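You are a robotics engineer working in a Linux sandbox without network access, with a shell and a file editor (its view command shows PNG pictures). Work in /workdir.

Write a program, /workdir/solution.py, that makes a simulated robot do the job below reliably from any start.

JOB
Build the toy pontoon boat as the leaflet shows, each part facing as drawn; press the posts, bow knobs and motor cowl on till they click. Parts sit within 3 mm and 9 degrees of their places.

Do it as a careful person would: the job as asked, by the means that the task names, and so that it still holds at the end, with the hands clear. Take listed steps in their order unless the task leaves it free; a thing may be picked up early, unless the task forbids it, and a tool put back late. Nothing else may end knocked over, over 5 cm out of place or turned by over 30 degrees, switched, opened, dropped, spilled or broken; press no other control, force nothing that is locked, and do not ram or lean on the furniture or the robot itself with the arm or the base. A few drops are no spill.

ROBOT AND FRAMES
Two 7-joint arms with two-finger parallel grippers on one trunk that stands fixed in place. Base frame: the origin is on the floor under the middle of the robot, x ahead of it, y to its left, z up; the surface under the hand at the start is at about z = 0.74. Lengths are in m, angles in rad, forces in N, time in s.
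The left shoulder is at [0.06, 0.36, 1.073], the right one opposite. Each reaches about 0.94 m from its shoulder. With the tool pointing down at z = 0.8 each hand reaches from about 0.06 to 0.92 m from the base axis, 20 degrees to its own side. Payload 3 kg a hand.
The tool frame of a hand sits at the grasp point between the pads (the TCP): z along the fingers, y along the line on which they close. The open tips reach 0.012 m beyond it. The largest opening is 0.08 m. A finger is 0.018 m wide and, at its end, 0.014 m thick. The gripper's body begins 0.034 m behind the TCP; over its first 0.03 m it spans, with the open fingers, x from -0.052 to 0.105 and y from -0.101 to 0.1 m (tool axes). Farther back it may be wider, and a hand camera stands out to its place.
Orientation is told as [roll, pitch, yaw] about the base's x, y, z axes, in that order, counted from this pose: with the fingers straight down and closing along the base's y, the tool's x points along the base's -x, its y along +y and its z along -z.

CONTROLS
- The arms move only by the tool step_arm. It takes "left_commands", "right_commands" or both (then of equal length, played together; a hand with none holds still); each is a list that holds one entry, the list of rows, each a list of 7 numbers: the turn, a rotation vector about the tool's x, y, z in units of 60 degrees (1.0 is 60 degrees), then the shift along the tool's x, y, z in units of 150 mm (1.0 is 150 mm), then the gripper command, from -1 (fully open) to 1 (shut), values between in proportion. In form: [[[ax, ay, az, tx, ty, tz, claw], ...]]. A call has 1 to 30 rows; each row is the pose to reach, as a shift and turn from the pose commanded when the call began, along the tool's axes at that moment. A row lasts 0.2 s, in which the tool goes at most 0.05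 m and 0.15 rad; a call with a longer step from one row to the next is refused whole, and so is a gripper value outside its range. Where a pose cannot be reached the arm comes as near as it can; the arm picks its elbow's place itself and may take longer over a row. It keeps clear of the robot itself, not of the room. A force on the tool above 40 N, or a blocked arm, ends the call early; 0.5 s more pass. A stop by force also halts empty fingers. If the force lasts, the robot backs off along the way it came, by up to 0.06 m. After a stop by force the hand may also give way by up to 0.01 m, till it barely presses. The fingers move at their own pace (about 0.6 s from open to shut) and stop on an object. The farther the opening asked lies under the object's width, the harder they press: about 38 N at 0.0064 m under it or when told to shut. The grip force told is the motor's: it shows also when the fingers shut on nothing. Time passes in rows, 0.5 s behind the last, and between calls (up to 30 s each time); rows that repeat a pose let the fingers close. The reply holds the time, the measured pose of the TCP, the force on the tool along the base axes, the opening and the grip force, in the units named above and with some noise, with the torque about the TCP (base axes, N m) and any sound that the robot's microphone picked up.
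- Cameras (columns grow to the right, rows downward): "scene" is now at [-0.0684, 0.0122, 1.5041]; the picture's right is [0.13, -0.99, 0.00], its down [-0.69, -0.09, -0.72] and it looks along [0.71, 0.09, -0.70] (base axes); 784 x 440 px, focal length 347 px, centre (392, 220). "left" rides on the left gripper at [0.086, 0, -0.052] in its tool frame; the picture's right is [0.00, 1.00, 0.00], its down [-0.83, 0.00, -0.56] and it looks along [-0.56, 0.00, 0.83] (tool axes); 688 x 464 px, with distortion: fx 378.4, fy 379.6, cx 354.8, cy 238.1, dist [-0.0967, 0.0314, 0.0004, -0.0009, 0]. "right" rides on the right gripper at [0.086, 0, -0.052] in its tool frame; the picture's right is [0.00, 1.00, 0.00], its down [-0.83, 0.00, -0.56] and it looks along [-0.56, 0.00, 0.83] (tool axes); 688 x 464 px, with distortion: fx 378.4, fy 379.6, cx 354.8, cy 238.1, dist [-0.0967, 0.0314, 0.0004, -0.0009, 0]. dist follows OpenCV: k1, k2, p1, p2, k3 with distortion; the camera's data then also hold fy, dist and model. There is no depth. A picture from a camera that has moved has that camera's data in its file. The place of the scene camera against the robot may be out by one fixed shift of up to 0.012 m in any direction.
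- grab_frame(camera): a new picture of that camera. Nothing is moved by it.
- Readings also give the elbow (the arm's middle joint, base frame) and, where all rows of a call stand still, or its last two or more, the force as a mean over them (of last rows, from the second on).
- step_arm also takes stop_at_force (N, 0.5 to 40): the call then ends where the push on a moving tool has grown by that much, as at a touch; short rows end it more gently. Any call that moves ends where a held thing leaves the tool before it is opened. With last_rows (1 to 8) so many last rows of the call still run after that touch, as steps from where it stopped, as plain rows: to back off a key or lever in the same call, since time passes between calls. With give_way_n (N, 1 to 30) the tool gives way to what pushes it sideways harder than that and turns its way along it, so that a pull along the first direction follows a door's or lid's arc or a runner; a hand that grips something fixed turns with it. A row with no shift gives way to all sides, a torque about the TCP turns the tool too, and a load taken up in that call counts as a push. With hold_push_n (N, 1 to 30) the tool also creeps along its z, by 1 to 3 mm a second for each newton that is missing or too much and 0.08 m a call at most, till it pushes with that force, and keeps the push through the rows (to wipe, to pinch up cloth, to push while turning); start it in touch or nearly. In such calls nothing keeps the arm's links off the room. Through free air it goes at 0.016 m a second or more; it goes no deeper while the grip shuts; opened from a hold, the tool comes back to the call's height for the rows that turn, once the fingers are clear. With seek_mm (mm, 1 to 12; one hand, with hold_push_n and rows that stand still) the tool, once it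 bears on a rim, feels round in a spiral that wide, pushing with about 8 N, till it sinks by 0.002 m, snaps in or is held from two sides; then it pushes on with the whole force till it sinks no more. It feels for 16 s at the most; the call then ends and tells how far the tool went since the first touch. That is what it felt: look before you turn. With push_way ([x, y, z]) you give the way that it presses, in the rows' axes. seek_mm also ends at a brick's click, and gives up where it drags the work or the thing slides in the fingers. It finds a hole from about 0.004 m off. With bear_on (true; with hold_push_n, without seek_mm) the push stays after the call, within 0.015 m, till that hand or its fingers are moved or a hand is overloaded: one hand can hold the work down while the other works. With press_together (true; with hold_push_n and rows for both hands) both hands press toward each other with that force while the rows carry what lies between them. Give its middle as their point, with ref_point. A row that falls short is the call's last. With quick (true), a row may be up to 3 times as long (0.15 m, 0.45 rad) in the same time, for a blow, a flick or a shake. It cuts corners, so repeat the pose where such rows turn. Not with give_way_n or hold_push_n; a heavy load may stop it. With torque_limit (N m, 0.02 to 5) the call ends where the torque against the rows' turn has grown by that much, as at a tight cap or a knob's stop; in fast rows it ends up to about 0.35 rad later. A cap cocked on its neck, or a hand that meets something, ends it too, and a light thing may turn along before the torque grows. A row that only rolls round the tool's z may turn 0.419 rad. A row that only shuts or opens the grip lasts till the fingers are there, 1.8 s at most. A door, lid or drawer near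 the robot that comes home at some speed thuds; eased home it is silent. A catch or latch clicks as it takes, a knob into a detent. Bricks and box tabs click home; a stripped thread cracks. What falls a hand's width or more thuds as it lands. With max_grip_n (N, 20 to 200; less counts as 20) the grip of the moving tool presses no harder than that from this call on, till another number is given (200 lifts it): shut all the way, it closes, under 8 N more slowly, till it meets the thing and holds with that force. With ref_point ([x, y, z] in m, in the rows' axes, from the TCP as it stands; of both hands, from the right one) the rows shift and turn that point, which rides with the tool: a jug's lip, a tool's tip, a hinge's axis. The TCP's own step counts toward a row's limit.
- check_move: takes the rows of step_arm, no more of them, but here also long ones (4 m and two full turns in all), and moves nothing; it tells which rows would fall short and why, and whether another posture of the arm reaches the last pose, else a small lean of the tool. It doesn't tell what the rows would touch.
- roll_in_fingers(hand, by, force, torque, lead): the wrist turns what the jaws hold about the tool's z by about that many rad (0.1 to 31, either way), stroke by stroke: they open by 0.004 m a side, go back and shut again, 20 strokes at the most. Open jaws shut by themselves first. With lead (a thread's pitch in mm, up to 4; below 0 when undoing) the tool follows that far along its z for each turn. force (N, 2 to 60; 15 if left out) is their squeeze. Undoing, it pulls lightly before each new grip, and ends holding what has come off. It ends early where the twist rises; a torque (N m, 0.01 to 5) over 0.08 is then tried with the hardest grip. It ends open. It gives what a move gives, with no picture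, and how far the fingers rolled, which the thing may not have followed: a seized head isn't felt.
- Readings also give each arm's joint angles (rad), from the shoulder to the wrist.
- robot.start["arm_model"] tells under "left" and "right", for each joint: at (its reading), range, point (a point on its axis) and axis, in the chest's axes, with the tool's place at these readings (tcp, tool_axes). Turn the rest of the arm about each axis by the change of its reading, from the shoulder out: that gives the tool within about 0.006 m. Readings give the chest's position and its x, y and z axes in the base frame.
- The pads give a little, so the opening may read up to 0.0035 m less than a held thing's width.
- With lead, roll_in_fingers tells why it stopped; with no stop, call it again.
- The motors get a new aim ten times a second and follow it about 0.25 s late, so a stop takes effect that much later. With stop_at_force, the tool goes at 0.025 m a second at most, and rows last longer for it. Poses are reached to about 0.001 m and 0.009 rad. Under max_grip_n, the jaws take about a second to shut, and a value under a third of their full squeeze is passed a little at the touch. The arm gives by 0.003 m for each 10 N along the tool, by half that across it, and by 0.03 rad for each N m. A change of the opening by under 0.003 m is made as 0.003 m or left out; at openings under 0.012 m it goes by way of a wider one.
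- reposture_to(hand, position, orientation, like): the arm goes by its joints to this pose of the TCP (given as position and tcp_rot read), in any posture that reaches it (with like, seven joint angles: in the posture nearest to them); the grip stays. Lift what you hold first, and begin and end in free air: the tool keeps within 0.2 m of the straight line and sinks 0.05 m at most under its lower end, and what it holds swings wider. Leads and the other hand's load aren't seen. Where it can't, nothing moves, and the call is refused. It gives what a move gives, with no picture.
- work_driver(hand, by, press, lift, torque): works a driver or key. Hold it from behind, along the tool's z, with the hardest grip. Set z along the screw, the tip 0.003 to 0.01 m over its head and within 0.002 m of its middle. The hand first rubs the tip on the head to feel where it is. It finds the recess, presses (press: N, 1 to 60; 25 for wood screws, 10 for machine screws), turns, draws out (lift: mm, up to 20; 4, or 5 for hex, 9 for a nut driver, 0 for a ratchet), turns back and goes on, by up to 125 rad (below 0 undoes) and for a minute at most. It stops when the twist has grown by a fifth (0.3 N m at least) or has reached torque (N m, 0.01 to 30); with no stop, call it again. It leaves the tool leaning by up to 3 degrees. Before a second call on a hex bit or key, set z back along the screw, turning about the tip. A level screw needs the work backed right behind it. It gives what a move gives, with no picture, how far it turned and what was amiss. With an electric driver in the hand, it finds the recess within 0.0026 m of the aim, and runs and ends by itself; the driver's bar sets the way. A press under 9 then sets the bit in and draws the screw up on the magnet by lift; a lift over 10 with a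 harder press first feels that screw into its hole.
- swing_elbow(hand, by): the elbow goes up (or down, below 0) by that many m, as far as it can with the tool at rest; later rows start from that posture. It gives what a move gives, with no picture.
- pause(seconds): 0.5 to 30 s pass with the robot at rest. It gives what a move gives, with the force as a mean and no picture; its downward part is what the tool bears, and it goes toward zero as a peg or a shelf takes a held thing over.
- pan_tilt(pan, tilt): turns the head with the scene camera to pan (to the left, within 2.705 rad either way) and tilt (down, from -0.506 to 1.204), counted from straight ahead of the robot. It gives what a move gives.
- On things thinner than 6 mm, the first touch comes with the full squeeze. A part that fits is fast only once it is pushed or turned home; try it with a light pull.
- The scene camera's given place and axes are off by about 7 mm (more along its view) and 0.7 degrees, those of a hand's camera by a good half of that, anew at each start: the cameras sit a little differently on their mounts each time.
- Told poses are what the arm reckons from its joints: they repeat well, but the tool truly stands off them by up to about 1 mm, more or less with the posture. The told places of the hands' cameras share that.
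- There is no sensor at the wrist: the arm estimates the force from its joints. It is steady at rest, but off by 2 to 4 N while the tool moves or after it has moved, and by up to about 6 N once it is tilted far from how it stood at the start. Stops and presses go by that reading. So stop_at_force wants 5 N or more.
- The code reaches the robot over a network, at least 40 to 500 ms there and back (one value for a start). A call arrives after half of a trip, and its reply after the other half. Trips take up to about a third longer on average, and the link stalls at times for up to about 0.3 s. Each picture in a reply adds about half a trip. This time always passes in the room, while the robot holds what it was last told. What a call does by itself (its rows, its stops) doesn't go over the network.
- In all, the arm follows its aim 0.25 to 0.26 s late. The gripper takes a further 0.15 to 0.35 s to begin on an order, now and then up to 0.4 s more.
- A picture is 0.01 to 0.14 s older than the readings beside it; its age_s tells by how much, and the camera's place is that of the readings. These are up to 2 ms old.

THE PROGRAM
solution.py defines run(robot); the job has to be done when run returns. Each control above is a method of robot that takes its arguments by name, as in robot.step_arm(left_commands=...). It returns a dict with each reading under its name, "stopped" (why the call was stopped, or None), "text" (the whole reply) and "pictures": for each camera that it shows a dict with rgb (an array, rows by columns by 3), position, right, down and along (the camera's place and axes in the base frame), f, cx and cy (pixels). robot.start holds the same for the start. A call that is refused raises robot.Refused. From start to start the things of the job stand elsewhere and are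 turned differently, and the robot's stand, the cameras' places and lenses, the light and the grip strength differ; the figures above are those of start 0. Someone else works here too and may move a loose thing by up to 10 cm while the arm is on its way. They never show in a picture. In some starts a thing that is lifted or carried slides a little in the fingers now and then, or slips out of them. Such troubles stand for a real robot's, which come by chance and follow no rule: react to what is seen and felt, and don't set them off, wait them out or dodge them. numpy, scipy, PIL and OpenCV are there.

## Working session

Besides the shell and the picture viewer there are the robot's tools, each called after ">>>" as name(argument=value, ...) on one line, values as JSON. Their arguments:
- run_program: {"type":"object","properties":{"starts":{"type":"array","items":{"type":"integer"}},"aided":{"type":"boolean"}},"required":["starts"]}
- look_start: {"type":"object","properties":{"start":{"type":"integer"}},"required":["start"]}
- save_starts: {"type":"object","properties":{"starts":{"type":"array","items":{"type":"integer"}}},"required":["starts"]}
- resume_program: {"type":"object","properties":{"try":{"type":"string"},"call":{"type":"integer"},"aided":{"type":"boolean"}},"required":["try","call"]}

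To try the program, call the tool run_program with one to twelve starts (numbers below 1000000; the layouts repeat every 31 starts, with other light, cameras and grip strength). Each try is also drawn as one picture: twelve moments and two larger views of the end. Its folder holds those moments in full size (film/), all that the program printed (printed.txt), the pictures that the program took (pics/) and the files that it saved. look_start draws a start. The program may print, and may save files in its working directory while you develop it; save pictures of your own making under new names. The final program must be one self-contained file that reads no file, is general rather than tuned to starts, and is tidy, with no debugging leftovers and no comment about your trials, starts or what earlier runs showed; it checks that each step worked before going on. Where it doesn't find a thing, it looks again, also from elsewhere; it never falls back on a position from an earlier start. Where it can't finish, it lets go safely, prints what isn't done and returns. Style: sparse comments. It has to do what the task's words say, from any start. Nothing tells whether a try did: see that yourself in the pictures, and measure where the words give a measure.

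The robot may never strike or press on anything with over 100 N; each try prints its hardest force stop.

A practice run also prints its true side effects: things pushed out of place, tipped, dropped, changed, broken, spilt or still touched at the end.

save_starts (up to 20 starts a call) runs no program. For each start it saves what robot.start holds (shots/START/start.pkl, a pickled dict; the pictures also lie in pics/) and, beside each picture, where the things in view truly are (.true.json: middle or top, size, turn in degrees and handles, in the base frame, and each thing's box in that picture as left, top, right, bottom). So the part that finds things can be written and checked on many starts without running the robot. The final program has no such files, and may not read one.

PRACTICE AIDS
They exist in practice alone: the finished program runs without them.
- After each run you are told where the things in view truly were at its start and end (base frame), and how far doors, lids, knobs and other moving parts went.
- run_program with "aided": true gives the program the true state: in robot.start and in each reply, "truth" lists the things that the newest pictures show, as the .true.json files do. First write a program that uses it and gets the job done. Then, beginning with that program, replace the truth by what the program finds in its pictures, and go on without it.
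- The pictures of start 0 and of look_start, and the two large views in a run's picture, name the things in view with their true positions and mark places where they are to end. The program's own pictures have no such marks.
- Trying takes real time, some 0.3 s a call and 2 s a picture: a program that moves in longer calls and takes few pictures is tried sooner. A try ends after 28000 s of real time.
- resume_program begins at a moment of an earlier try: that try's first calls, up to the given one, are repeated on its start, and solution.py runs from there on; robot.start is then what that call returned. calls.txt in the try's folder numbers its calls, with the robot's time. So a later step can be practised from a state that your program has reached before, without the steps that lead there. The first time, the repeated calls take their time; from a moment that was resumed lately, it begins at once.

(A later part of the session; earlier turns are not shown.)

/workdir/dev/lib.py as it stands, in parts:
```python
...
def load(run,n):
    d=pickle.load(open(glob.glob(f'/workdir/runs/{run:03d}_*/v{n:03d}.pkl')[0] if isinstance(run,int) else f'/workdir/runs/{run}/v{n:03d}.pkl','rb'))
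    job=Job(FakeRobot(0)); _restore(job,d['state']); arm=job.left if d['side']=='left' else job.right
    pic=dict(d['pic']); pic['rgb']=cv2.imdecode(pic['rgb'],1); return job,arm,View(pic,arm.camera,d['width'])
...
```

>>> run_program(starts=[20,21,22,23,24,25,26,27,28,29,30])

```text
start 20: the program ran to its end; ended at 625 s after 322 calls; force stops 0; side effects: none; picture: runs/039_start20/film.png
truly, at the start (base frame, m): boat hull middle [0.82, 0.139, 0.768], turned -87.0 degrees; middle plank middle [0.728, 0.391, 0.749], turned 10.0 degrees; red edged plank middle [0.74, 0.623, 0.749], turned 11.0 degrees; green edged plank middle [0.742, 0.484, 0.749], turned 1.0 degrees; toy bench middle [0.623, -0.01, 0.757], turned -74.0 degrees; toy bench middle [0.769, -0.093, 0.757], turned -81.0 degrees; toy bench middle [0.864, -0.101, 0.757], turned -103.0 degrees; helm console middle [0.823, -0.212, 0.763], turned -90.0 degrees; helm chair middle [0.663, -0.078, 0.761], turned -86.0 degrees; toy table middle [0.646, -0.231, 0.756], turned -102.0 degrees; toy cooler middle [0.8, -0.319, 0.752], turned -62.0 degrees; toy outboard middle [0.751, -0.255, 0.768], turned -86.0 degrees; boat canopy middle [0.623, 0.218, 0.75], turned 3.0 degrees; motor cowl middle [0.738, -0.195, 0.752], turned -117.0 degrees; red bow knob middle [0.664, -0.13, 0.748], turned -108.0 degrees; green bow knob middle [0.603, -0.16, 0.748], turned -84.0 degrees
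truly, at the end (base frame, m): boat hull middle [0.693, 0.242, 0.768], turned 10.0 degrees; middle plank middle [0.701, 0.244, 0.787], turned 10.0 degrees; red edged plank middle [0.693, 0.293, 0.787], turned 11.0 degrees; green edged plank middle [0.71, 0.195, 0.787], turned 11.0 degrees; toy bench middle [0.634, 0.284, 0.804], turned 10.0 degrees; toy bench middle [0.749, 0.306, 0.804], turned 10.0 degrees; toy bench middle [0.918, -0.051, 0.757], turned -103.0 degrees; helm console middle [0.823, -0.212, 0.763], turned -90.0 degrees; helm chair middle [0.663, -0.078, 0.761], turned -86.0 degrees; toy table middle [0.758, 0.255, 0.803], turned -89.0 degrees; toy cooler middle [0.622, 0.229, 0.799], turned -169.0 degrees; toy outboard middle [0.751, -0.255, 0.768], turned -86.0 degrees; boat canopy middle [0.626, -0.405, 0.75], turned -90.0 degrees; motor cowl middle [0.738, -0.195, 0.752], turned -117.0 degrees; red bow knob middle [0.664, -0.13, 0.748], turned -108.0 degrees; green bow knob middle [0.603, -0.16, 0.748], turned -84.0 degrees
Stopped: there is no way to move the bench. Not mounted: bench, helm chair, helm console, outboard, green bow knob, red bow knob, motor cowl, post, post, post, post, canopy.

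start 21: the program ran to its end; ended at 1444 s after 709 calls; force stops 0; side effects: none; picture: runs/039_start21/film.png
truly, at the start (base frame, m): boat hull middle [0.83, 0.159, 0.768], turned -91.0 degrees; middle plank middle [0.74, 0.412, 0.749], turned -6.0 degrees; red edged plank middle [0.747, 0.624, 0.749], turned 25.0 degrees; green edged plank middle [0.684, 0.496, 0.749], turned 2.0 degrees; toy bench middle [0.702, 0.007, 0.757], turned -67.0 degrees; toy bench middle [0.736, -0.113, 0.757], turned -125.0 degrees; toy bench middle [0.861, -0.067, 0.757], turned -104.0 degrees; helm console middle [0.815, -0.205, 0.763], turned -83.0 degrees; helm chair middle [0.748, -0.207, 0.761], turned -88.0 degrees; toy table middle [0.646, -0.185, 0.756], turned -98.0 degrees; toy cooler middle [0.745, -0.308, 0.752], turned -62.0 degrees; toy outboard middle [0.89, -0.268, 0.768], turned -90.0 degrees; boat canopy middle [0.647, 0.264, 0.75], turned 20.0 degrees; motor cowl middle [0.613, -0.279, 0.752], turned -109.0 degrees; red bow knob middle [0.555, -0.093, 0.748], turned -71.0 degrees; green bow knob middle [0.557, -0.192, 0.748], turned -116.0 degrees
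truly, at the end (base frame, m): boat hull middle [0.677, 0.221, 0.768], turned -35.0 degrees; middle plank middle [0.683, 0.216, 0.787], turned -35.0 degrees; red edged plank middle [0.712, 0.257, 0.787], turned -35.0 degrees; green edged plank middle [0.654, 0.175, 0.787], turned -35.0 degrees; toy bench middle [0.664, 0.294, 0.804], turned -36.0 degrees; toy bench middle [0.761, 0.225, 0.804], turned -35.0 degrees; toy bench middle [0.7, 0.14, 0.804], turned 145.0 degrees; helm console middle [0.626, 0.198, 0.81], turned -35.0 degrees; helm chair middle [0.591, 0.222, 0.808], turned -35.0 degrees; toy table middle [0.73, 0.183, 0.803], turned -133.0 degrees; toy cooler middle [0.618, 0.262, 0.799], turned 145.0 degrees; toy outboard middle [0.55, 0.31, 0.78], turned -35.0 degrees; boat canopy middle [0.634, 0.251, 0.873], turned -35.0 degrees; motor cowl middle [0.55, 0.31, 0.811], turned 33.0 degrees; red bow knob middle [0.809, 0.199, 0.796], turned -106.0 degrees; green bow knob middle [0.743, 0.104, 0.796], turned -146.0 degrees

start 22: the program ran to its end; ended at 1513 s after 808 calls; force stops 0; side effects: none; picture: runs/039_start22/film.png
truly, at the start (base frame, m): boat hull middle [0.823, 0.171, 0.768], turned -93.0 degrees; middle plank middle [0.695, 0.399, 0.749], turned 3.0 degrees; red edged plank middle [0.836, 0.622, 0.749], turned -27.0 degrees; green edged plank middle [0.668, 0.476, 0.749], turned 0.0 degrees; toy bench middle [0.646, -0.035, 0.757], turned -62.0 degrees; toy bench middle [0.759, -0.069, 0.757], turned -104.0 degrees; toy bench middle [0.864, -0.064, 0.757], turned -90.0 degrees; helm console middle [0.833, -0.151, 0.763], turned -77.0 degrees; helm chair middle [0.838, -0.217, 0.761], turned -121.0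 degrees; toy table middle [0.687, -0.112, 0.756], turned -66.0 degrees; toy cooler middle [0.932, -0.227, 0.752], turned -115.0 degrees; toy outboard middle [0.632, -0.277, 0.768], turned -91.0 degrees; boat canopy middle [0.622, 0.238, 0.75], turned 24.0 degrees; motor cowl middle [0.7, -0.32, 0.752], turned -102.0 degrees; red bow knob middle [0.713, 0.005, 0.748], turned -121.0 degrees; green bow knob middle [0.637, -0.166, 0.748], turned -69.0 degrees
truly, at the end (base frame, m): boat hull middle [0.699, 0.241, 0.768], turned -10.0 degrees; middle plank middle [0.706, 0.239, 0.787], turned -10.0 degrees; red edged plank middle [0.716, 0.289, 0.787], turned -10.0 degrees; green edged plank middle [0.698, 0.19, 0.787], turned -10.0 degrees; toy bench middle [0.657, 0.302, 0.804], turned -10.0 degrees; toy bench middle [0.754, 0.178, 0.804], turned 170.0 degrees; toy bench middle [0.773, 0.281, 0.804], turned -10.0 degrees; helm console middle [0.663, 0.198, 0.81], turned -11.0 degrees; helm chair middle [0.62, 0.206, 0.808], turned -10.0 degrees; toy table middle [0.763, 0.229, 0.803], turned -79.0 degrees; toy cooler middle [0.628, 0.253, 0.799], turned 170.0 degrees; toy outboard middle [0.547, 0.268, 0.78], turned -10.0 degrees; boat canopy middle [0.647, 0.25, 0.873], turned -10.0 degrees; motor cowl middle [0.547, 0.268, 0.811], turned 73.0 degrees; canopy post middle [0.585, 0.203, 0.829], turned -161.0 degrees; canopy post middle [0.606, 0.317, 0.829], turned -130.0 degrees

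start 23: the program ran to its end; ended at 1376 s after 783 calls; force stops 0; side effects: none; picture: runs/039_start23/film.png
truly, at the start (base frame, m): boat hull middle [0.827, 0.139, 0.768], turned -89.0 degrees; middle plank middle [0.721, 0.393, 0.749], turned 1.0 degrees; red edged plank middle [0.781, 0.606, 0.749], turned 7.0 degrees; green edged plank middle [0.698, 0.491, 0.749], turned -5.0 degrees; toy bench middle [0.685, -0.086, 0.757], turned -62.0 degrees; toy bench middle [0.758, -0.09, 0.757], turned -100.0 degrees; toy bench middle [0.866, -0.088, 0.757], turned -96.0 degrees; helm console middle [0.873, -0.17, 0.763], turned -108.0 degrees; helm chair middle [0.812, -0.217, 0.761], turned -106.0 degrees; toy table middle [0.7, -0.246, 0.756], turned -59.0 degrees; toy cooler middle [0.868, -0.31, 0.752], turned -104.0 degrees; toy outboard middle [0.757, -0.244, 0.768], turned -99.0 degrees; boat canopy middle [0.616, 0.268, 0.75], turned 5.0 degrees; motor cowl middle [0.808, -0.317, 0.752], turned -117.0 degrees; red bow knob middle [0.73, -0.166, 0.748], turned -119.0 degrees; green bow knob middle [0.608, -0.103, 0.748], turned -110.0 degrees
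truly, at the end (base frame, m): boat hull middle [0.73, 0.165, 0.768], turned -105.0 degrees; middle plank middle [0.728, 0.156, 0.787], turned -105.0 degrees; red edged plank middle [0.776, 0.144, 0.787], turned -105.0 degrees; green edged plank middle [0.679, 0.169, 0.787], turned -105.0 degrees; toy bench middle [0.763, 0.087, 0.804], turned -105.0 degrees; toy bench middle [0.662, 0.114, 0.804], turned 75.0 degrees; helm console middle [0.69, 0.203, 0.81], turned -106.0 degrees; helm chair middle [0.702, 0.245, 0.808], turned -105.0 degrees; toy table middle [0.713, 0.101, 0.803], turned 18.0 degrees; toy cooler middle [0.749, 0.234, 0.799], turned -106.0 degrees; toy outboard middle [0.771, 0.314, 0.78], turned -105.0 degrees; boat canopy middle [0.743, 0.215, 0.873], turned -105.0 degrees; motor cowl middle [0.771, 0.313, 0.811], turned -45.0 degrees; red bow knob middle [0.754, 0.032, 0.796], turned -35.0 degrees; green bow knob middle [0.642, 0.062, 0.796], turned 133.0 degrees; canopy post middle [0.702, 0.281, 0.829], turned 75.0 degrees

start 24: the program ran to its end; ended at 1449 s after 779 calls; force stops 0; side effects: none; picture: runs/039_start24/film.png
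truly, at the start (base frame, m): boat hull middle [0.788, 0.124, 0.768], turned -87.0 degrees; middle plank middle [0.708, 0.403, 0.749], turned 2.0 degrees; red edged plank middle [0.788, 0.61, 0.749], turned 6.0 degrees; green edged plank middle [0.74, 0.488, 0.749], turned 4.0 degrees; toy bench middle [0.666, -0.059, 0.757], turned -107.0 degrees; toy bench middle [0.77, -0.104, 0.757], turned -97.0 degrees; toy bench middle [0.868, -0.123, 0.757], turned -56.0 degrees; helm console middle [0.816, -0.204, 0.763], turned -83.0 degrees; helm chair middle [0.682, -0.143, 0.761], turned -90.0 degrees; toy table middle [0.665, -0.2, 0.756], turned -79.0 degrees; toy cooler middle [0.823, -0.302, 0.752], turned -56.0 degrees; toy outboard middle [0.75, -0.281, 0.768], turned -84.0 degrees; boat canopy middle [0.617, 0.278, 0.75], turned -9.0 degrees; motor cowl middle [0.745, -0.194, 0.752], turned -62.0 degrees; red bow knob middle [0.574, -0.058, 0.748], turned -74.0 degrees; green bow knob middle [0.568, -0.147, 0.748], turned -77.0 degrees
truly, at the end (base frame, m): boat hull middle [0.685, 0.274, 0.768], turned 0.0 degrees; middle plank middle [0.693, 0.274, 0.787], turned 0.0 degrees; red edged plank middle [0.693, 0.325, 0.787], turned 0.0 degrees; green edged plank middle [0.693, 0.224, 0.787], turned 0.0 degrees; toy bench middle [0.634, 0.327, 0.804], turned 0.0 degrees; toy bench middle [0.751, 0.327, 0.804], turned 0.0 degrees; toy bench middle [0.751, 0.223, 0.804], turned -179.0 degrees; helm console middle [0.658, 0.226, 0.81], turned 1.0 degrees; helm chair middle [0.614, 0.226, 0.808], turned -1.0 degrees; toy table middle [0.751, 0.275, 0.803], turned -78.0 degrees; toy cooler middle [0.614, 0.274, 0.799], turned 180.0 degrees; toy outboard middle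 [0.53, 0.274, 0.78], turned 0.0 degrees; boat canopy middle [0.634, 0.275, 0.873], turned 180.0 degrees; motor cowl middle [0.53, 0.274, 0.811], turned 102.0 degrees; red bow knob middle [0.807, 0.333, 0.796], turned 73.0 degrees; green bow knob middle [0.807, 0.217, 0.796], turned -83.0 degrees

start 25: the program ran to its end; ended at 1857 s after 876 calls; force stops 0; side effects: none; picture: runs/039_start25/film.png
truly, at the start (base frame, m): boat hull middle [0.802, 0.182, 0.768], turned -98.0 degrees; middle plank middle [0.705, 0.405, 0.749], turned 0.0 degrees; red edged plank middle [0.697, 0.617, 0.749], turned -31.0 degrees; green edged plank middle [0.677, 0.476, 0.749], turned -1.0 degrees; toy bench middle [0.686, -0.1, 0.757], turned -84.0 degrees; toy bench middle [0.752, -0.065, 0.757], turned -88.0 degrees; toy bench middle [0.842, -0.088, 0.757], turned -103.0 degrees; helm console middle [0.919, -0.132, 0.763], turned -76.0 degrees; helm chair middle [0.763, -0.145, 0.761], turned -114.0 degrees; toy table middle [0.756, -0.205, 0.756], turned -63.0 degrees; toy cooler middle [0.896, -0.204, 0.752], turned -103.0 degrees; toy outboard middle [0.825, -0.186, 0.768], turned -113.0 degrees; boat canopy middle [0.608, 0.231, 0.75], turned -11.0 degrees; motor cowl middle [0.692, -0.287, 0.752], turned -68.0 degrees; red bow knob middle [0.539, -0.057, 0.748], turned -89.0 degrees; green bow knob middle [0.629, -0.212, 0.748], turned -66.0 degrees
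truly, at the end (base frame, m): boat hull middle [0.696, 0.253, 0.768], turned -10.0 degrees; middle plank middle [0.704, 0.252, 0.787], turned -10.0 degrees; red edged plank middle [0.713, 0.3, 0.787], turned -10.0 degrees; green edged plank middle [0.695, 0.203, 0.787], turned -10.0 degrees; toy bench middle [0.655, 0.313, 0.804], turned -10.0 degrees; toy bench middle [0.771, 0.292, 0.804], turned -10.0 degrees; toy bench middle [0.751, 0.19, 0.804], turned 170.0 degrees; helm console middle [0.66, 0.211, 0.81], turned -10.0 degrees; helm chair middle [0.617, 0.219, 0.808], turned -10.0 degrees; toy table middle [0.76, 0.242, 0.803], turned 107.0 degrees; toy cooler middle [0.625, 0.266, 0.799], turned -10.0 degrees; toy outboard middle [0.543, 0.281, 0.78], turned -11.0 degrees; boat canopy middle [0.645, 0.262, 0.873], turned 170.0 degrees; motor cowl middle [0.544, 0.28, 0.811], turned 99.0 degrees; red bow knob middle [0.826, 0.289, 0.796], turned -127.0 degrees; green bow knob middle [0.805, 0.175, 0.796], turned -28.0 degrees

start 26: the program ran to its end; ended at 1615 s after 792 calls; force stops 0; side effects: none; picture: runs/039_start26/film.png
truly, at the start (base frame, m): boat hull middle [0.833, 0.184, 0.768], turned -97.0 degrees; middle plank middle [0.705, 0.405, 0.749], turned 0.0 degrees; red edged plank middle [0.828, 0.616, 0.749], turned 3.0 degrees; green edged plank middle [0.691, 0.48, 0.749], turned -3.0 degrees; toy bench middle [0.677, -0.052, 0.757], turned -94.0 degrees; toy bench middle [0.894, -0.051, 0.757], turned -91.0 degrees; toy bench middle [0.838, -0.104, 0.757], turned -88.0 degrees; helm console middle [0.772, -0.086, 0.763], turned -61.0 degrees; helm chair middle [0.866, -0.187, 0.761], turned -97.0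 degrees; toy table middle [0.71, -0.232, 0.756], turned -100.0 degrees; toy cooler middle [0.846, -0.276, 0.752], turned -103.0 degrees; toy outboard middle [0.758, -0.289, 0.768], turned -95.0 degrees; boat canopy middle [0.616, 0.224, 0.75], turned -2.0 degrees; motor cowl middle [0.588, -0.14, 0.752], turned -96.0 degrees; red bow knob middle [0.685, -0.126, 0.748], turned -93.0 degrees; green bow knob middle [0.59, -0.079, 0.748], turned -63.0 degrees
truly, at the end (base frame, m): boat hull middle [0.696, 0.247, 0.768], turned -9.0 degrees; middle plank middle [0.705, 0.245, 0.787], turned -9.0 degrees; red edged plank middle [0.713, 0.295, 0.787], turned -9.0 degrees; green edged plank middle [0.696, 0.196, 0.787], turned -9.0 degrees; toy bench middle [0.654, 0.307, 0.804], turned -9.0 degrees; toy bench middle [0.754, 0.185, 0.804], turned 170.0 degrees; toy bench middle [0.77, 0.287, 0.804], turned -9.0 degrees; helm console middle [0.661, 0.203, 0.81], turned -9.0 degrees; helm chair middle [0.619, 0.211, 0.808], turned -9.0 degrees; toy table middle [0.762, 0.237, 0.803], turned 162.0 degrees; toy cooler middle [0.626, 0.258, 0.799], turned 171.0 degrees; toy outboard middle [0.543, 0.272, 0.78], turned -9.0 degrees; boat canopy middle [0.645, 0.255, 0.873], turned -10.0 degrees; motor cowl middle [0.544, 0.272, 0.811], turned -113.0 degrees; red bow knob middle [0.826, 0.284, 0.796], turned -91.0 degrees; green bow knob middle [0.807, 0.17, 0.796], turned 73.0 degrees

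start 27: the program ran to its end; ended at 1981 s after 1139 calls; force stops 1, the hardest at 40 N; side effects: none; picture: runs/039_start27/film.png
truly, at the start (base frame, m): boat hull middle [0.815, 0.137, 0.768], turned -86.0 degrees; middle plank middle [0.765, 0.37, 0.749], turned -3.0 degrees; red edged plank middle [0.812, 0.603, 0.749], turned 4.0 degrees; green edged plank middle [0.661, 0.476, 0.749], turned 3.0 degrees; toy bench middle [0.698, -0.053, 0.757], turned -91.0 degrees; toy bench middle [0.765, -0.093, 0.757], turned -110.0 degrees; toy bench middle [0.885, -0.091, 0.757], turned -97.0 degrees; helm console middle [0.815, -0.168, 0.763], turned -120.0 degrees; helm chair middle [0.661, -0.121, 0.761], turned -112.0 degrees; toy table middle [0.671, -0.176, 0.756], turned -82.0 degrees; toy cooler middle [0.81, -0.221, 0.752], turned -81.0 degrees; toy outboard middle [0.734, -0.317, 0.768], turned -109.0 degrees; boat canopy middle [0.639, 0.236, 0.75], turned -9.0 degrees; motor cowl middle [0.734, -0.202, 0.752], turned -119.0 degrees; red bow knob middle [0.546, -0.108, 0.748], turned -96.0 degrees; green bow knob middle [0.552, -0.067, 0.748], turned -63.0 degrees
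truly, at the end (base frame, m): boat hull middle [0.666, 0.481, 0.768], turned 125.0 degrees; middle plank middle [0.661, 0.488, 0.787], turned 125.0 degrees; red edged plank middle [0.62, 0.459, 0.787], turned 125.0 degrees; green edged plank middle [0.701, 0.518, 0.787], turned 125.0 degrees; toy bench middle [0.653, 0.409, 0.804], turned 125.0 degrees; toy bench middle [0.585, 0.505, 0.804], turned 125.0 degrees; toy bench middle [0.669, 0.566, 0.804], turned -55.0 degrees; toy table middle [0.628, 0.535, 0.803], turned 46.0 degrees; toy cooler middle [0.707, 0.423, 0.799], turned -55.0 degrees; toy outboard middle [0.755, 0.355, 0.78], turned 125.0 degrees; boat canopy middle [0.694, 0.44, 0.873], turned 125.0 degrees; motor cowl middle [0.754, 0.355, 0.811], turned -137.0 degrees; canopy post middle [0.773, 0.43, 0.829], turned -58.0 degrees; canopy post middle [0.679, 0.363, 0.829], turned -53.0 degrees; canopy post middle [0.712, 0.516, 0.829], turned -54.0 degrees; canopy post middle [0.617, 0.449, 0.829], turned -20.0 degrees

start 28: the program ran to its end; ended at 1451 s after 767 calls; force stops 0; side effects: none; picture: runs/039_start28/film.png
truly, at the start (base frame, m): boat hull middle [0.821, 0.165, 0.768], turned -82.0 degrees; middle plank middle [0.711, 0.399, 0.749], turned 2.0 degrees; red edged plank middle [0.719, 0.61, 0.749], turned -22.0 degrees; green edged plank middle [0.657, 0.483, 0.749], turned 2.0 degrees; toy bench middle [0.665, -0.115, 0.757], turned -80.0 degrees; toy bench middle [0.739, -0.091, 0.757], turned -98.0 degrees; toy bench middle [0.857, -0.08, 0.757], turned -60.0 degrees; helm console middle [0.853, -0.181, 0.763], turned -57.0 degrees; helm chair middle [0.792, -0.177, 0.761], turned -73.0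 degrees; toy table middle [0.803, -0.251, 0.756], turned -103.0 degrees; toy cooler middle [0.859, -0.295, 0.752], turned -80.0 degrees; toy outboard middle [0.748, -0.268, 0.768], turned -81.0 degrees; boat canopy middle [0.62, 0.257, 0.75], turned 1.0 degrees; motor cowl middle [0.7, -0.286, 0.752], turned -91.0 degrees; red bow knob middle [0.544, -0.083, 0.748], turned -107.0 degrees; green bow knob middle [0.633, -0.244, 0.748], turned -107.0 degrees
truly, at the end (base frame, m): boat hull middle [0.69, 0.252, 0.768], turned -5.0 degrees; middle plank middle [0.698, 0.251, 0.787], turned -5.0 degrees; red edged plank middle [0.703, 0.301, 0.787], turned -5.0 degrees; green edged plank middle [0.694, 0.201, 0.787], turned -5.0 degrees; toy bench middle [0.643, 0.308, 0.804], turned -5.0 degrees; toy bench middle [0.76, 0.298, 0.804], turned -5.0 degrees; toy bench middle [0.752, 0.194, 0.804], turned 175.0 degrees; helm console middle [0.659, 0.206, 0.81], turned -4.0 degrees; helm chair middle [0.616, 0.211, 0.808], turned -5.0 degrees; toy table middle [0.756, 0.246, 0.803], turned 73.0 degrees; toy cooler middle [0.618, 0.258, 0.799], turned 175.0 degrees; toy outboard middle [0.536, 0.266, 0.78], turned -6.0 degrees; boat canopy middle [0.638, 0.257, 0.873], turned -5.0 degrees; motor cowl middle [0.536, 0.266, 0.811], turned 76.0 degrees; red bow knob middle [0.816, 0.299, 0.796], turned -136.0 degrees; green bow knob middle [0.806, 0.184, 0.796], turned 78.0 degrees

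start 29: the program ran to its end; ended at 1391 s after 773 calls; force stops 0; side effects: none; picture: runs/039_start29/film.png
truly, at the start (base frame, m): boat hull middle [0.781, 0.119, 0.768], turned -90.0 degrees; middle plank middle [0.768, 0.355, 0.749], turned -2.0 degrees; red edged plank middle [0.698, 0.582, 0.749], turned -9.0 degrees; green edged plank middle [0.703, 0.492, 0.749], turned 3.0 degrees; toy bench middle [0.656, -0.075, 0.757], turned -113.0 degrees; toy bench middle [0.781, -0.114, 0.757], turned -86.0 degrees; toy bench middle [0.842, -0.108, 0.757], turned -103.0 degrees; helm console middle [0.722, -0.111, 0.763], turned -99.0 degrees; helm chair middle [0.82, -0.23, 0.761], turned -91.0 degrees; toy table middle [0.701, -0.2, 0.756], turned -83.0 degrees; toy cooler middle [0.947, -0.295, 0.752], turned -117.0 degrees; toy outboard middle [0.76, -0.242, 0.768], turned -92.0 degrees; boat canopy middle [0.602, 0.225, 0.75], turned 7.0 degrees; motor cowl middle [0.693, -0.288, 0.752], turned -105.0 degrees; red bow knob middle [0.622, 0.031, 0.748], turned -124.0 degrees; green bow knob middle [0.614, -0.186, 0.748], turned -98.0 degrees
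truly, at the end (base frame, m): boat hull middle [0.679, 0.194, 0.768], turned -30.0 degrees; middle plank middle [0.686, 0.19, 0.787], turned -30.0 degrees; red edged plank middle [0.711, 0.234, 0.787], turned -30.0 degrees; green edged plank middle [0.661, 0.147, 0.787], turned -30.0 degrees; toy bench middle [0.66, 0.265, 0.804], turned -30.0 degrees; toy bench middle [0.762, 0.206, 0.804], turned -30.0 degrees; toy bench middle [0.711, 0.116, 0.804], turned 150.0 degrees; helm console middle [0.631, 0.166, 0.81], turned -30.0 degrees; helm chair middle [0.593, 0.188, 0.808], turned -30.0 degrees; toy table middle [0.736, 0.161, 0.803], turned 69.0 degrees; toy cooler middle [0.617, 0.231, 0.799], turned 150.0 degrees; toy outboard middle [0.545, 0.272, 0.78], turned -30.0 degrees; boat canopy middle [0.635, 0.221, 0.873], turned -30.0 degrees; motor cowl middle [0.545, 0.271, 0.811], turned 48.0 degrees; red bow knob middle [0.813, 0.184, 0.796], turned 42.0 degrees; green bow knob middle [0.755, 0.083, 0.796], turned -105.0 degrees

start 30: the program ran to its end; ended at 1638 s after 805 calls; force stops 0; side effects: none; picture: runs/039_start30/film.png
truly, at the start (base frame, m): boat hull middle [0.788, 0.175, 0.768], turned -89.0 degrees; middle plank middle [0.776, 0.397, 0.749], turned -5.0 degrees; red edged plank middle [0.661, 0.598, 0.749], turned -18.0 degrees; green edged plank middle [0.682, 0.492, 0.749], turned -1.0 degrees; toy bench middle [0.699, -0.089, 0.757], turned -79.0 degrees; toy bench middle [0.77, -0.117, 0.757], turned -89.0 degrees; toy bench middle [0.842, -0.097, 0.757], turned -79.0 degrees; helm console middle [0.838, -0.221, 0.763], turned -75.0 degrees; helm chair middle [0.787, -0.189, 0.761], turned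 -92.0 degrees; toy table middle [0.67, -0.171, 0.756], turned -86.0 degrees; toy cooler middle [0.745, -0.32, 0.752], turned -101.0 degrees; toy outboard middle [0.756, -0.25, 0.768], turned -93.0 degrees; boat canopy middle [0.613, 0.248, 0.75], turned -12.0 degrees; motor cowl middle [0.671, -0.319, 0.752], turned -108.0 degrees; red bow knob middle [0.676, -0.028, 0.748], turned -86.0 degrees; green bow knob middle [0.642, -0.093, 0.748], turned -82.0 degrees
truly, at the end (base frame, m): boat hull middle [0.703, 0.257, 0.768], turned -10.0 degrees; middle plank middle [0.711, 0.256, 0.787], turned -10.0 degrees; red edged plank middle [0.721, 0.305, 0.787], turned -11.0 degrees; green edged plank middle [0.702, 0.206, 0.787], turned -10.0 degrees; toy bench middle [0.662, 0.318, 0.804], turned -11.0 degrees; toy bench middle [0.778, 0.296, 0.804], turned -11.0 degrees; toy bench middle [0.758, 0.194, 0.804], turned 170.0 degrees; helm console middle [0.668, 0.215, 0.81], turned -11.0 degrees; helm chair middle [0.625, 0.223, 0.808], turned -12.0 degrees; toy table middle [0.768, 0.246, 0.803], turned -92.0 degrees; toy cooler middle [0.632, 0.271, 0.799], turned -11.0 degrees; toy outboard middle [0.551, 0.285, 0.78], turned -11.0 degrees; boat canopy middle [0.652, 0.267, 0.873], turned 169.0 degrees; motor cowl middle [0.551, 0.285, 0.811], turned 66.0 degrees; red bow knob middle [0.833, 0.292, 0.796], turned -67.0 degrees; green bow knob middle [0.812, 0.178, 0.796], turned -62.0 degrees
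```

```bash
cd /workdir && md5sum solution.py && ls runs/039_start27 runs/039_start27/film && ls runs/039_start27/pics | wc -l && head -5 runs/039_start27/calls.txt && for d in runs/039_*; do echo "$(basename $d) snaps $(grep -c -i 'snap\|click' $d/calls.txt) printed: $(head -c 100 $d/printed.txt)"; done; grep -n -i "40\b.*N\|above" runs/039_start27/calls.txt | head
```

```text
38321c00097c4016efac9aff818c017e  solution.py
runs/039_start27:
calls.txt
film
film.png
pics
printed.txt
solution.py

runs/039_start27/film:
00_0s.png
01_64s.png
02_122s.png
03_172s.png
04_292s.png
05_458s.png
06_698s.png
07_915s.png
08_1128s.png
09_1321s.png
10_1637s.png
11_1981s.png
472
1 2.8 s step_arm
2 4.7 s step_arm
3 4.7 s grab_frame
4 17.2 s step_arm
5 17.3 s grab_frame
039_start20 snaps 0 printed: Stopped: there is no way to move the bench. Not mounted: bench, helm chair, helm console, outboard, 
039_start21 snaps 0 printed: 
039_start22 snaps 0 printed: 
039_start23 snaps 0 printed: 
039_start24 snaps 0 printed: 
039_start25 snaps 0 printed: 
039_start26 snaps 0 printed: 
039_start27 snaps 0 printed: 
039_start28 snaps 0 printed: 
039_start29 snaps 0 printed: 
039_start30 snaps 0 printed: 
```

View /workdir/runs/039_start27/film.png

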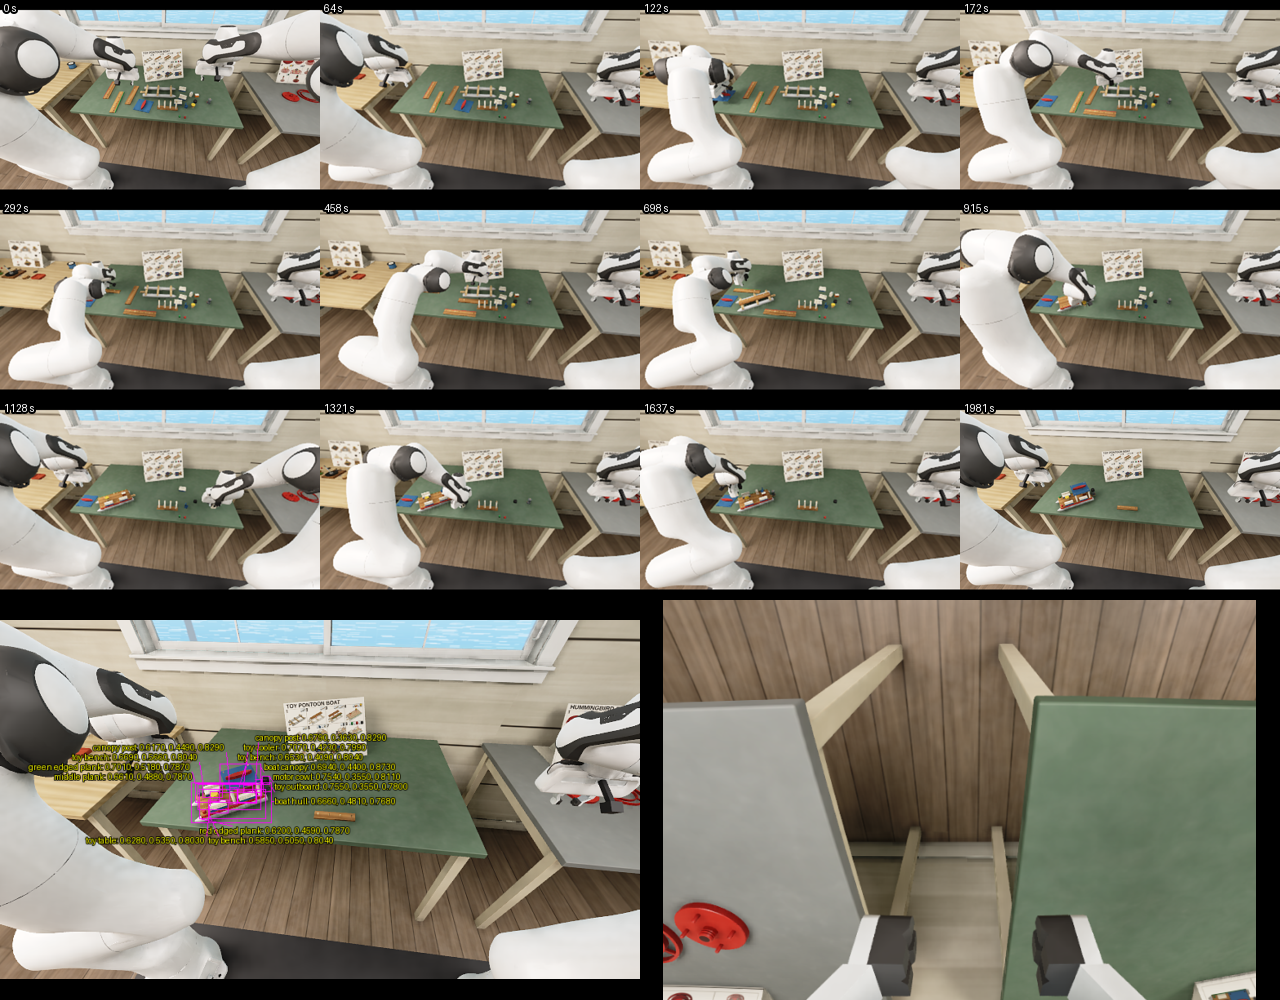

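```bash
cd /workdir && ls runs/039_start27/pics | tail -6; cat > tmp/a.py <<'E'
import glob,cv2,numpy as np,sys
ims=[]
for s in (27,22,23):
    f=sorted(glob.glob(f'/workdir/runs/039_start{s}/pics/*_left.png'),key=lambda p:int(p.split('/')[-1].split('_')[0]))
    for k in (-7,-1):
        im=cv2.imread(f[k])[::-1,::-1].copy(); cv2.putText(im,f'{s} {f[k].split("/")[-1]}',(5,20),0,.7,(0,255,255),2); ims.append(im)
cv2.imwrite('/workdir/tmp/m.png',np.vstack([np.hstack(ims[i:i+2]) for i in (0,2,4)]))
E
python3 tmp/a.py; grep -v "step_arm$\|grab_frame$\|reposture_to$" runs/039_start27/calls.txt | cut -c1-160 | head -20
```

```text
979_left.json
979_left.png
989_left.json
989_left.png
994_left.json
994_left.png
```

View /workdir/tmp/m.png

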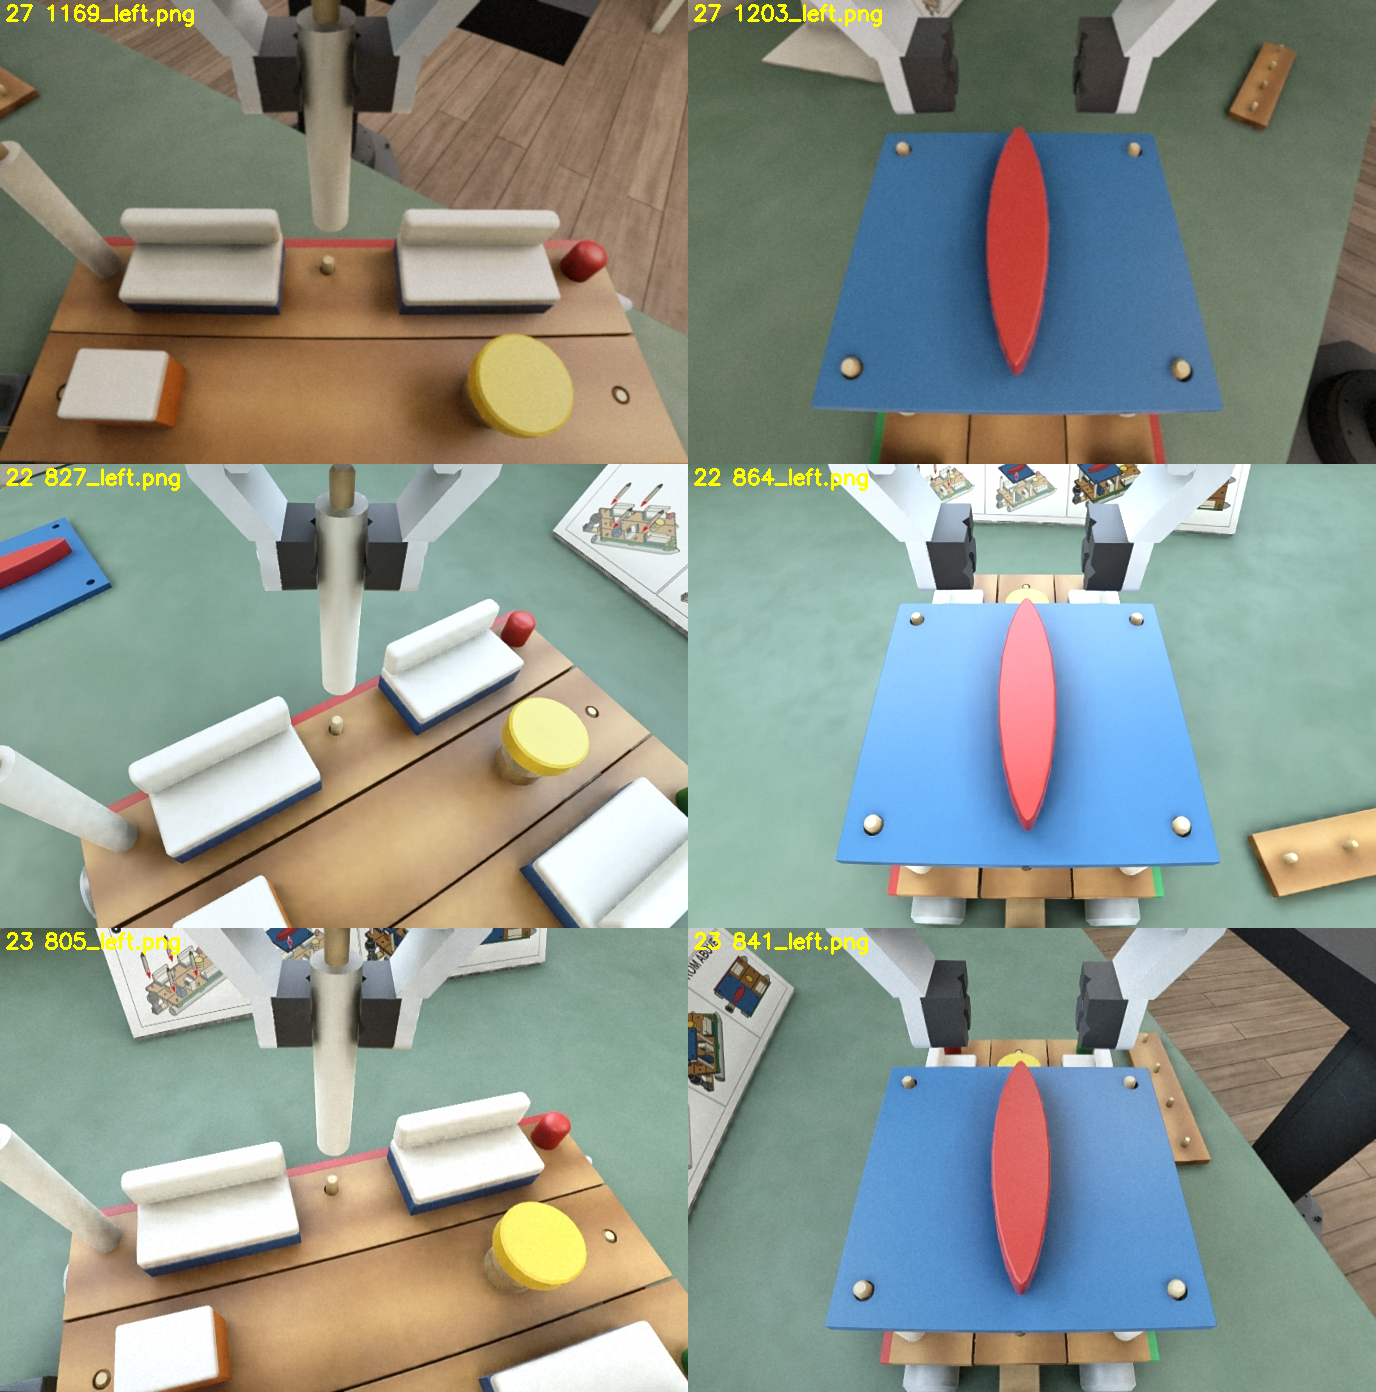

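```bash
cd /workdir && cat > tmp/a.py <<'E'
import glob,cv2,numpy as np,sys
ims=[]
for s,ks in ((27,(-12,-11)),(22,(-12,-11))):
    f=sorted(glob.glob(f'/workdir/runs/039_start{s}/pics/*_left.png'),key=lambda p:int(p.split('/')[-1].split('_')[0]))
    k=ks[0]; im=cv2.imread(f[k])[::-1,::-1].copy(); cv2.putText(im,f'{s} {f[k].split("/")[-1]}',(5,20),0,.7,(0,255,255),2); ims.append(im)
cv2.imwrite('/workdir/tmp/m.png',np.hstack(ims))
E
python3 tmp/a.py; cat > tmp/chk.py <<'E'
import numpy as np
# middle plank (x,y,yaw) is the reference; then other listed parts: name x y
R={21:((683,216,-35),'red 712 257;green 654 175;bpa 664 294;bpf 761 225;bs 700 140;con 626 198;ch 591 222;tab 730 183;coo 618 262;out 550 310;can 634 251;cowl 550 310;rk 809 199;gk 743 104'),
22:((706,239,-10),'red 716 289;green 698 190;bpa 657 302;bs 754 178;bpf 773 281;con 663 198;ch 620 206;tab 763 229;coo 628 253;out 547 268;can 647 250;cowl 547 268'),
23:((728,156,-105),'red 776 144;green 679 169;bpf 763 87;bs 662 114;con 690 203;ch 702 245;tab 713 101;coo 749 234;out 771 314;can 743 215;cowl 771 313;rk 754 32;gk 642 62'),
24:((693,274,0),'red 693 325;green 693 224;bpa 634 327;bpf 751 327;bs 751 223;con 658 226;ch 614 226;tab 751 275;coo 614 274;out 530 274;can 634 275;cowl 530 274;rk 807 333;gk 807 217'),
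25:((704,252,-10),'red 713 300;green 695 203;bpa 655 313;bpf 771 292;bs 751 190;con 660 211;ch 617 219;tab 760 242;coo 625 266;out 543 281;can 645 262;cowl 544 280;rk 826 289;gk 805 175'),
26:((705,245,-9),'red 713 295;green 696 196;bpa 654 307;bs 754 185;bpf 770 287;con 661 203;ch 619 211;tab 762 237;coo 626 258;out 543 272;can 645 255;cowl 544 272;rk 826 284;gk 807 170'),
27:((661,488,125),'red 620 459;green 701 518;bpa 653 409;bpf 585 505;bs 669 566;tab 628 535;coo 707 423;out 755 355;can 694 440;cowl 754 355'),
28:((698,251,-5),'red 703 301;green 694 201;bpa 643 308;bpf 760 298;bs 752 194;con 659 206;ch 616 211;tab 756 246;coo 618 258;out 536 266;can 638 257;cowl 536 266;rk 816 299;gk 806 184'),
29:((686,190,-30),'red 711 234;green 661 147;bpa 660 265;bpf 762 206;bs 711 116;con 631 166;ch 593 188;tab 736 161;coo 617 231;out 545 272;can 635 221;cowl 545 271;rk 813 184;gk 755 83'),
30:((711,256,-10.4),'red 721 305;green 702 206;bpa 662 318;bpf 778 296;bs 758 194;con 668 215;ch 625 223;tab 768 246;coo 632 271;out 551 285;can 652 267;cowl 551 285;rk 833 292;gk 812 178')}
S=dict(red=(0,50),green=(0,-50),bpa=(-60,52),bpf=(58,52),bs=(58,-52),con=(-35.5,-48),ch=(-79,-48),tab=(58,0),coo=(-80,0),out=(-163,0),can=(-60,0),cowl=(-163,0),rk=(113,58),gk=(113,-58))
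for s,((x,y,a),t) in R.items():
    e={}
    for it in t.split(';'):
        n,px,py=it.split(); z=(complex(float(px)-x,float(py)-y))*np.exp(-1j*np.radians(a)); e[n]=abs(z-complex(*S[n]))
    w=max(e,key=e.get); print(s,'worst',w,round(e[w],1),'mm')
E
python3 tmp/chk.py
```

```text
21 worst bpa 1.0 mm
22 worst bpa 1.7 mm
23 worst can 1.2 mm
24 worst bpa 1.4 mm
25 worst bpf 1.4 mm
26 worst out 1.8 mm
27 worst can 1.8 mm
28 worst ch 1.3 mm
29 worst can 1.4 mm
30 worst red 1.0 mm
```

View /workdir/tmp/m.png

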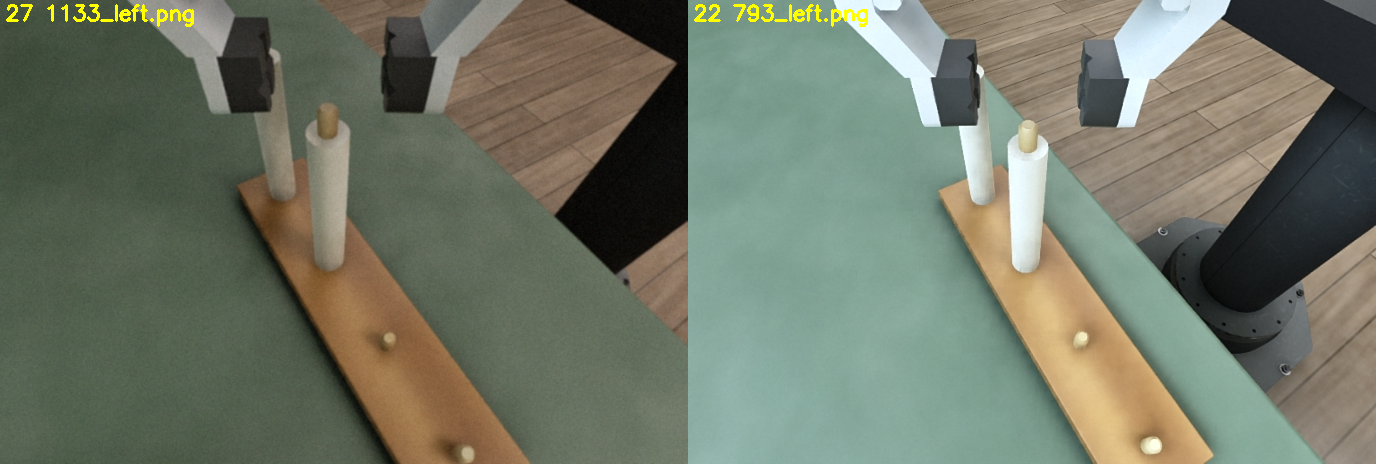

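```bash
cd /workdir && cat > tmp/a.py <<'E'
import glob,cv2,numpy as np,sys,json
def files(s,side='*'): return sorted(glob.glob(f'/workdir/runs/039_start{s}/pics/*_{side}.png'),key=lambda p:int(p.split('/')[-1].split('_')[0]))
ims=[]
def add(s,f):
    im=cv2.imread(f)[::-1,::-1].copy(); cv2.putText(im,f'{s} {f.split("/")[-1]}',(5,20),0,.7,(0,255,255),2); ims.append(im)
for s in (27,22): add(s,files(s,'left')[-11])
r=files(20,'right')
for f in r[-12:]: print(f.split('/')[-1],np.round(json.load(open(f[:-3]+'json'))['position'],3))
add(20,r[-6]); add(20,r[-2])
cv2.imwrite('/workdir/tmp/m.png',np.vstack([np.hstack(ims[i:i+2]) for i in (0,2)]))
E
python3 tmp/a.py
```

```text
043_right.png [ 0.806 -0.162  0.961]
046_right.png [0.686 0.221 0.931]
052_right.png [0.684 0.22  0.875]
063_right.png [ 0.623 -0.467  0.909]
178_right.png [ 0.838 -0.395  0.9  ]
183_right.png [ 0.84  -0.395  0.846]
192_right.png [ 0.565 -0.31   0.876]
304_right.png [ 0.768 -0.007  0.912]
308_right.png [ 0.767 -0.006  0.858]
316_right.png [ 0.574 -0.067  0.889]
354_right.png [ 0.925 -0.115  0.924]
357_right.png [ 0.925 -0.115  0.871]
```

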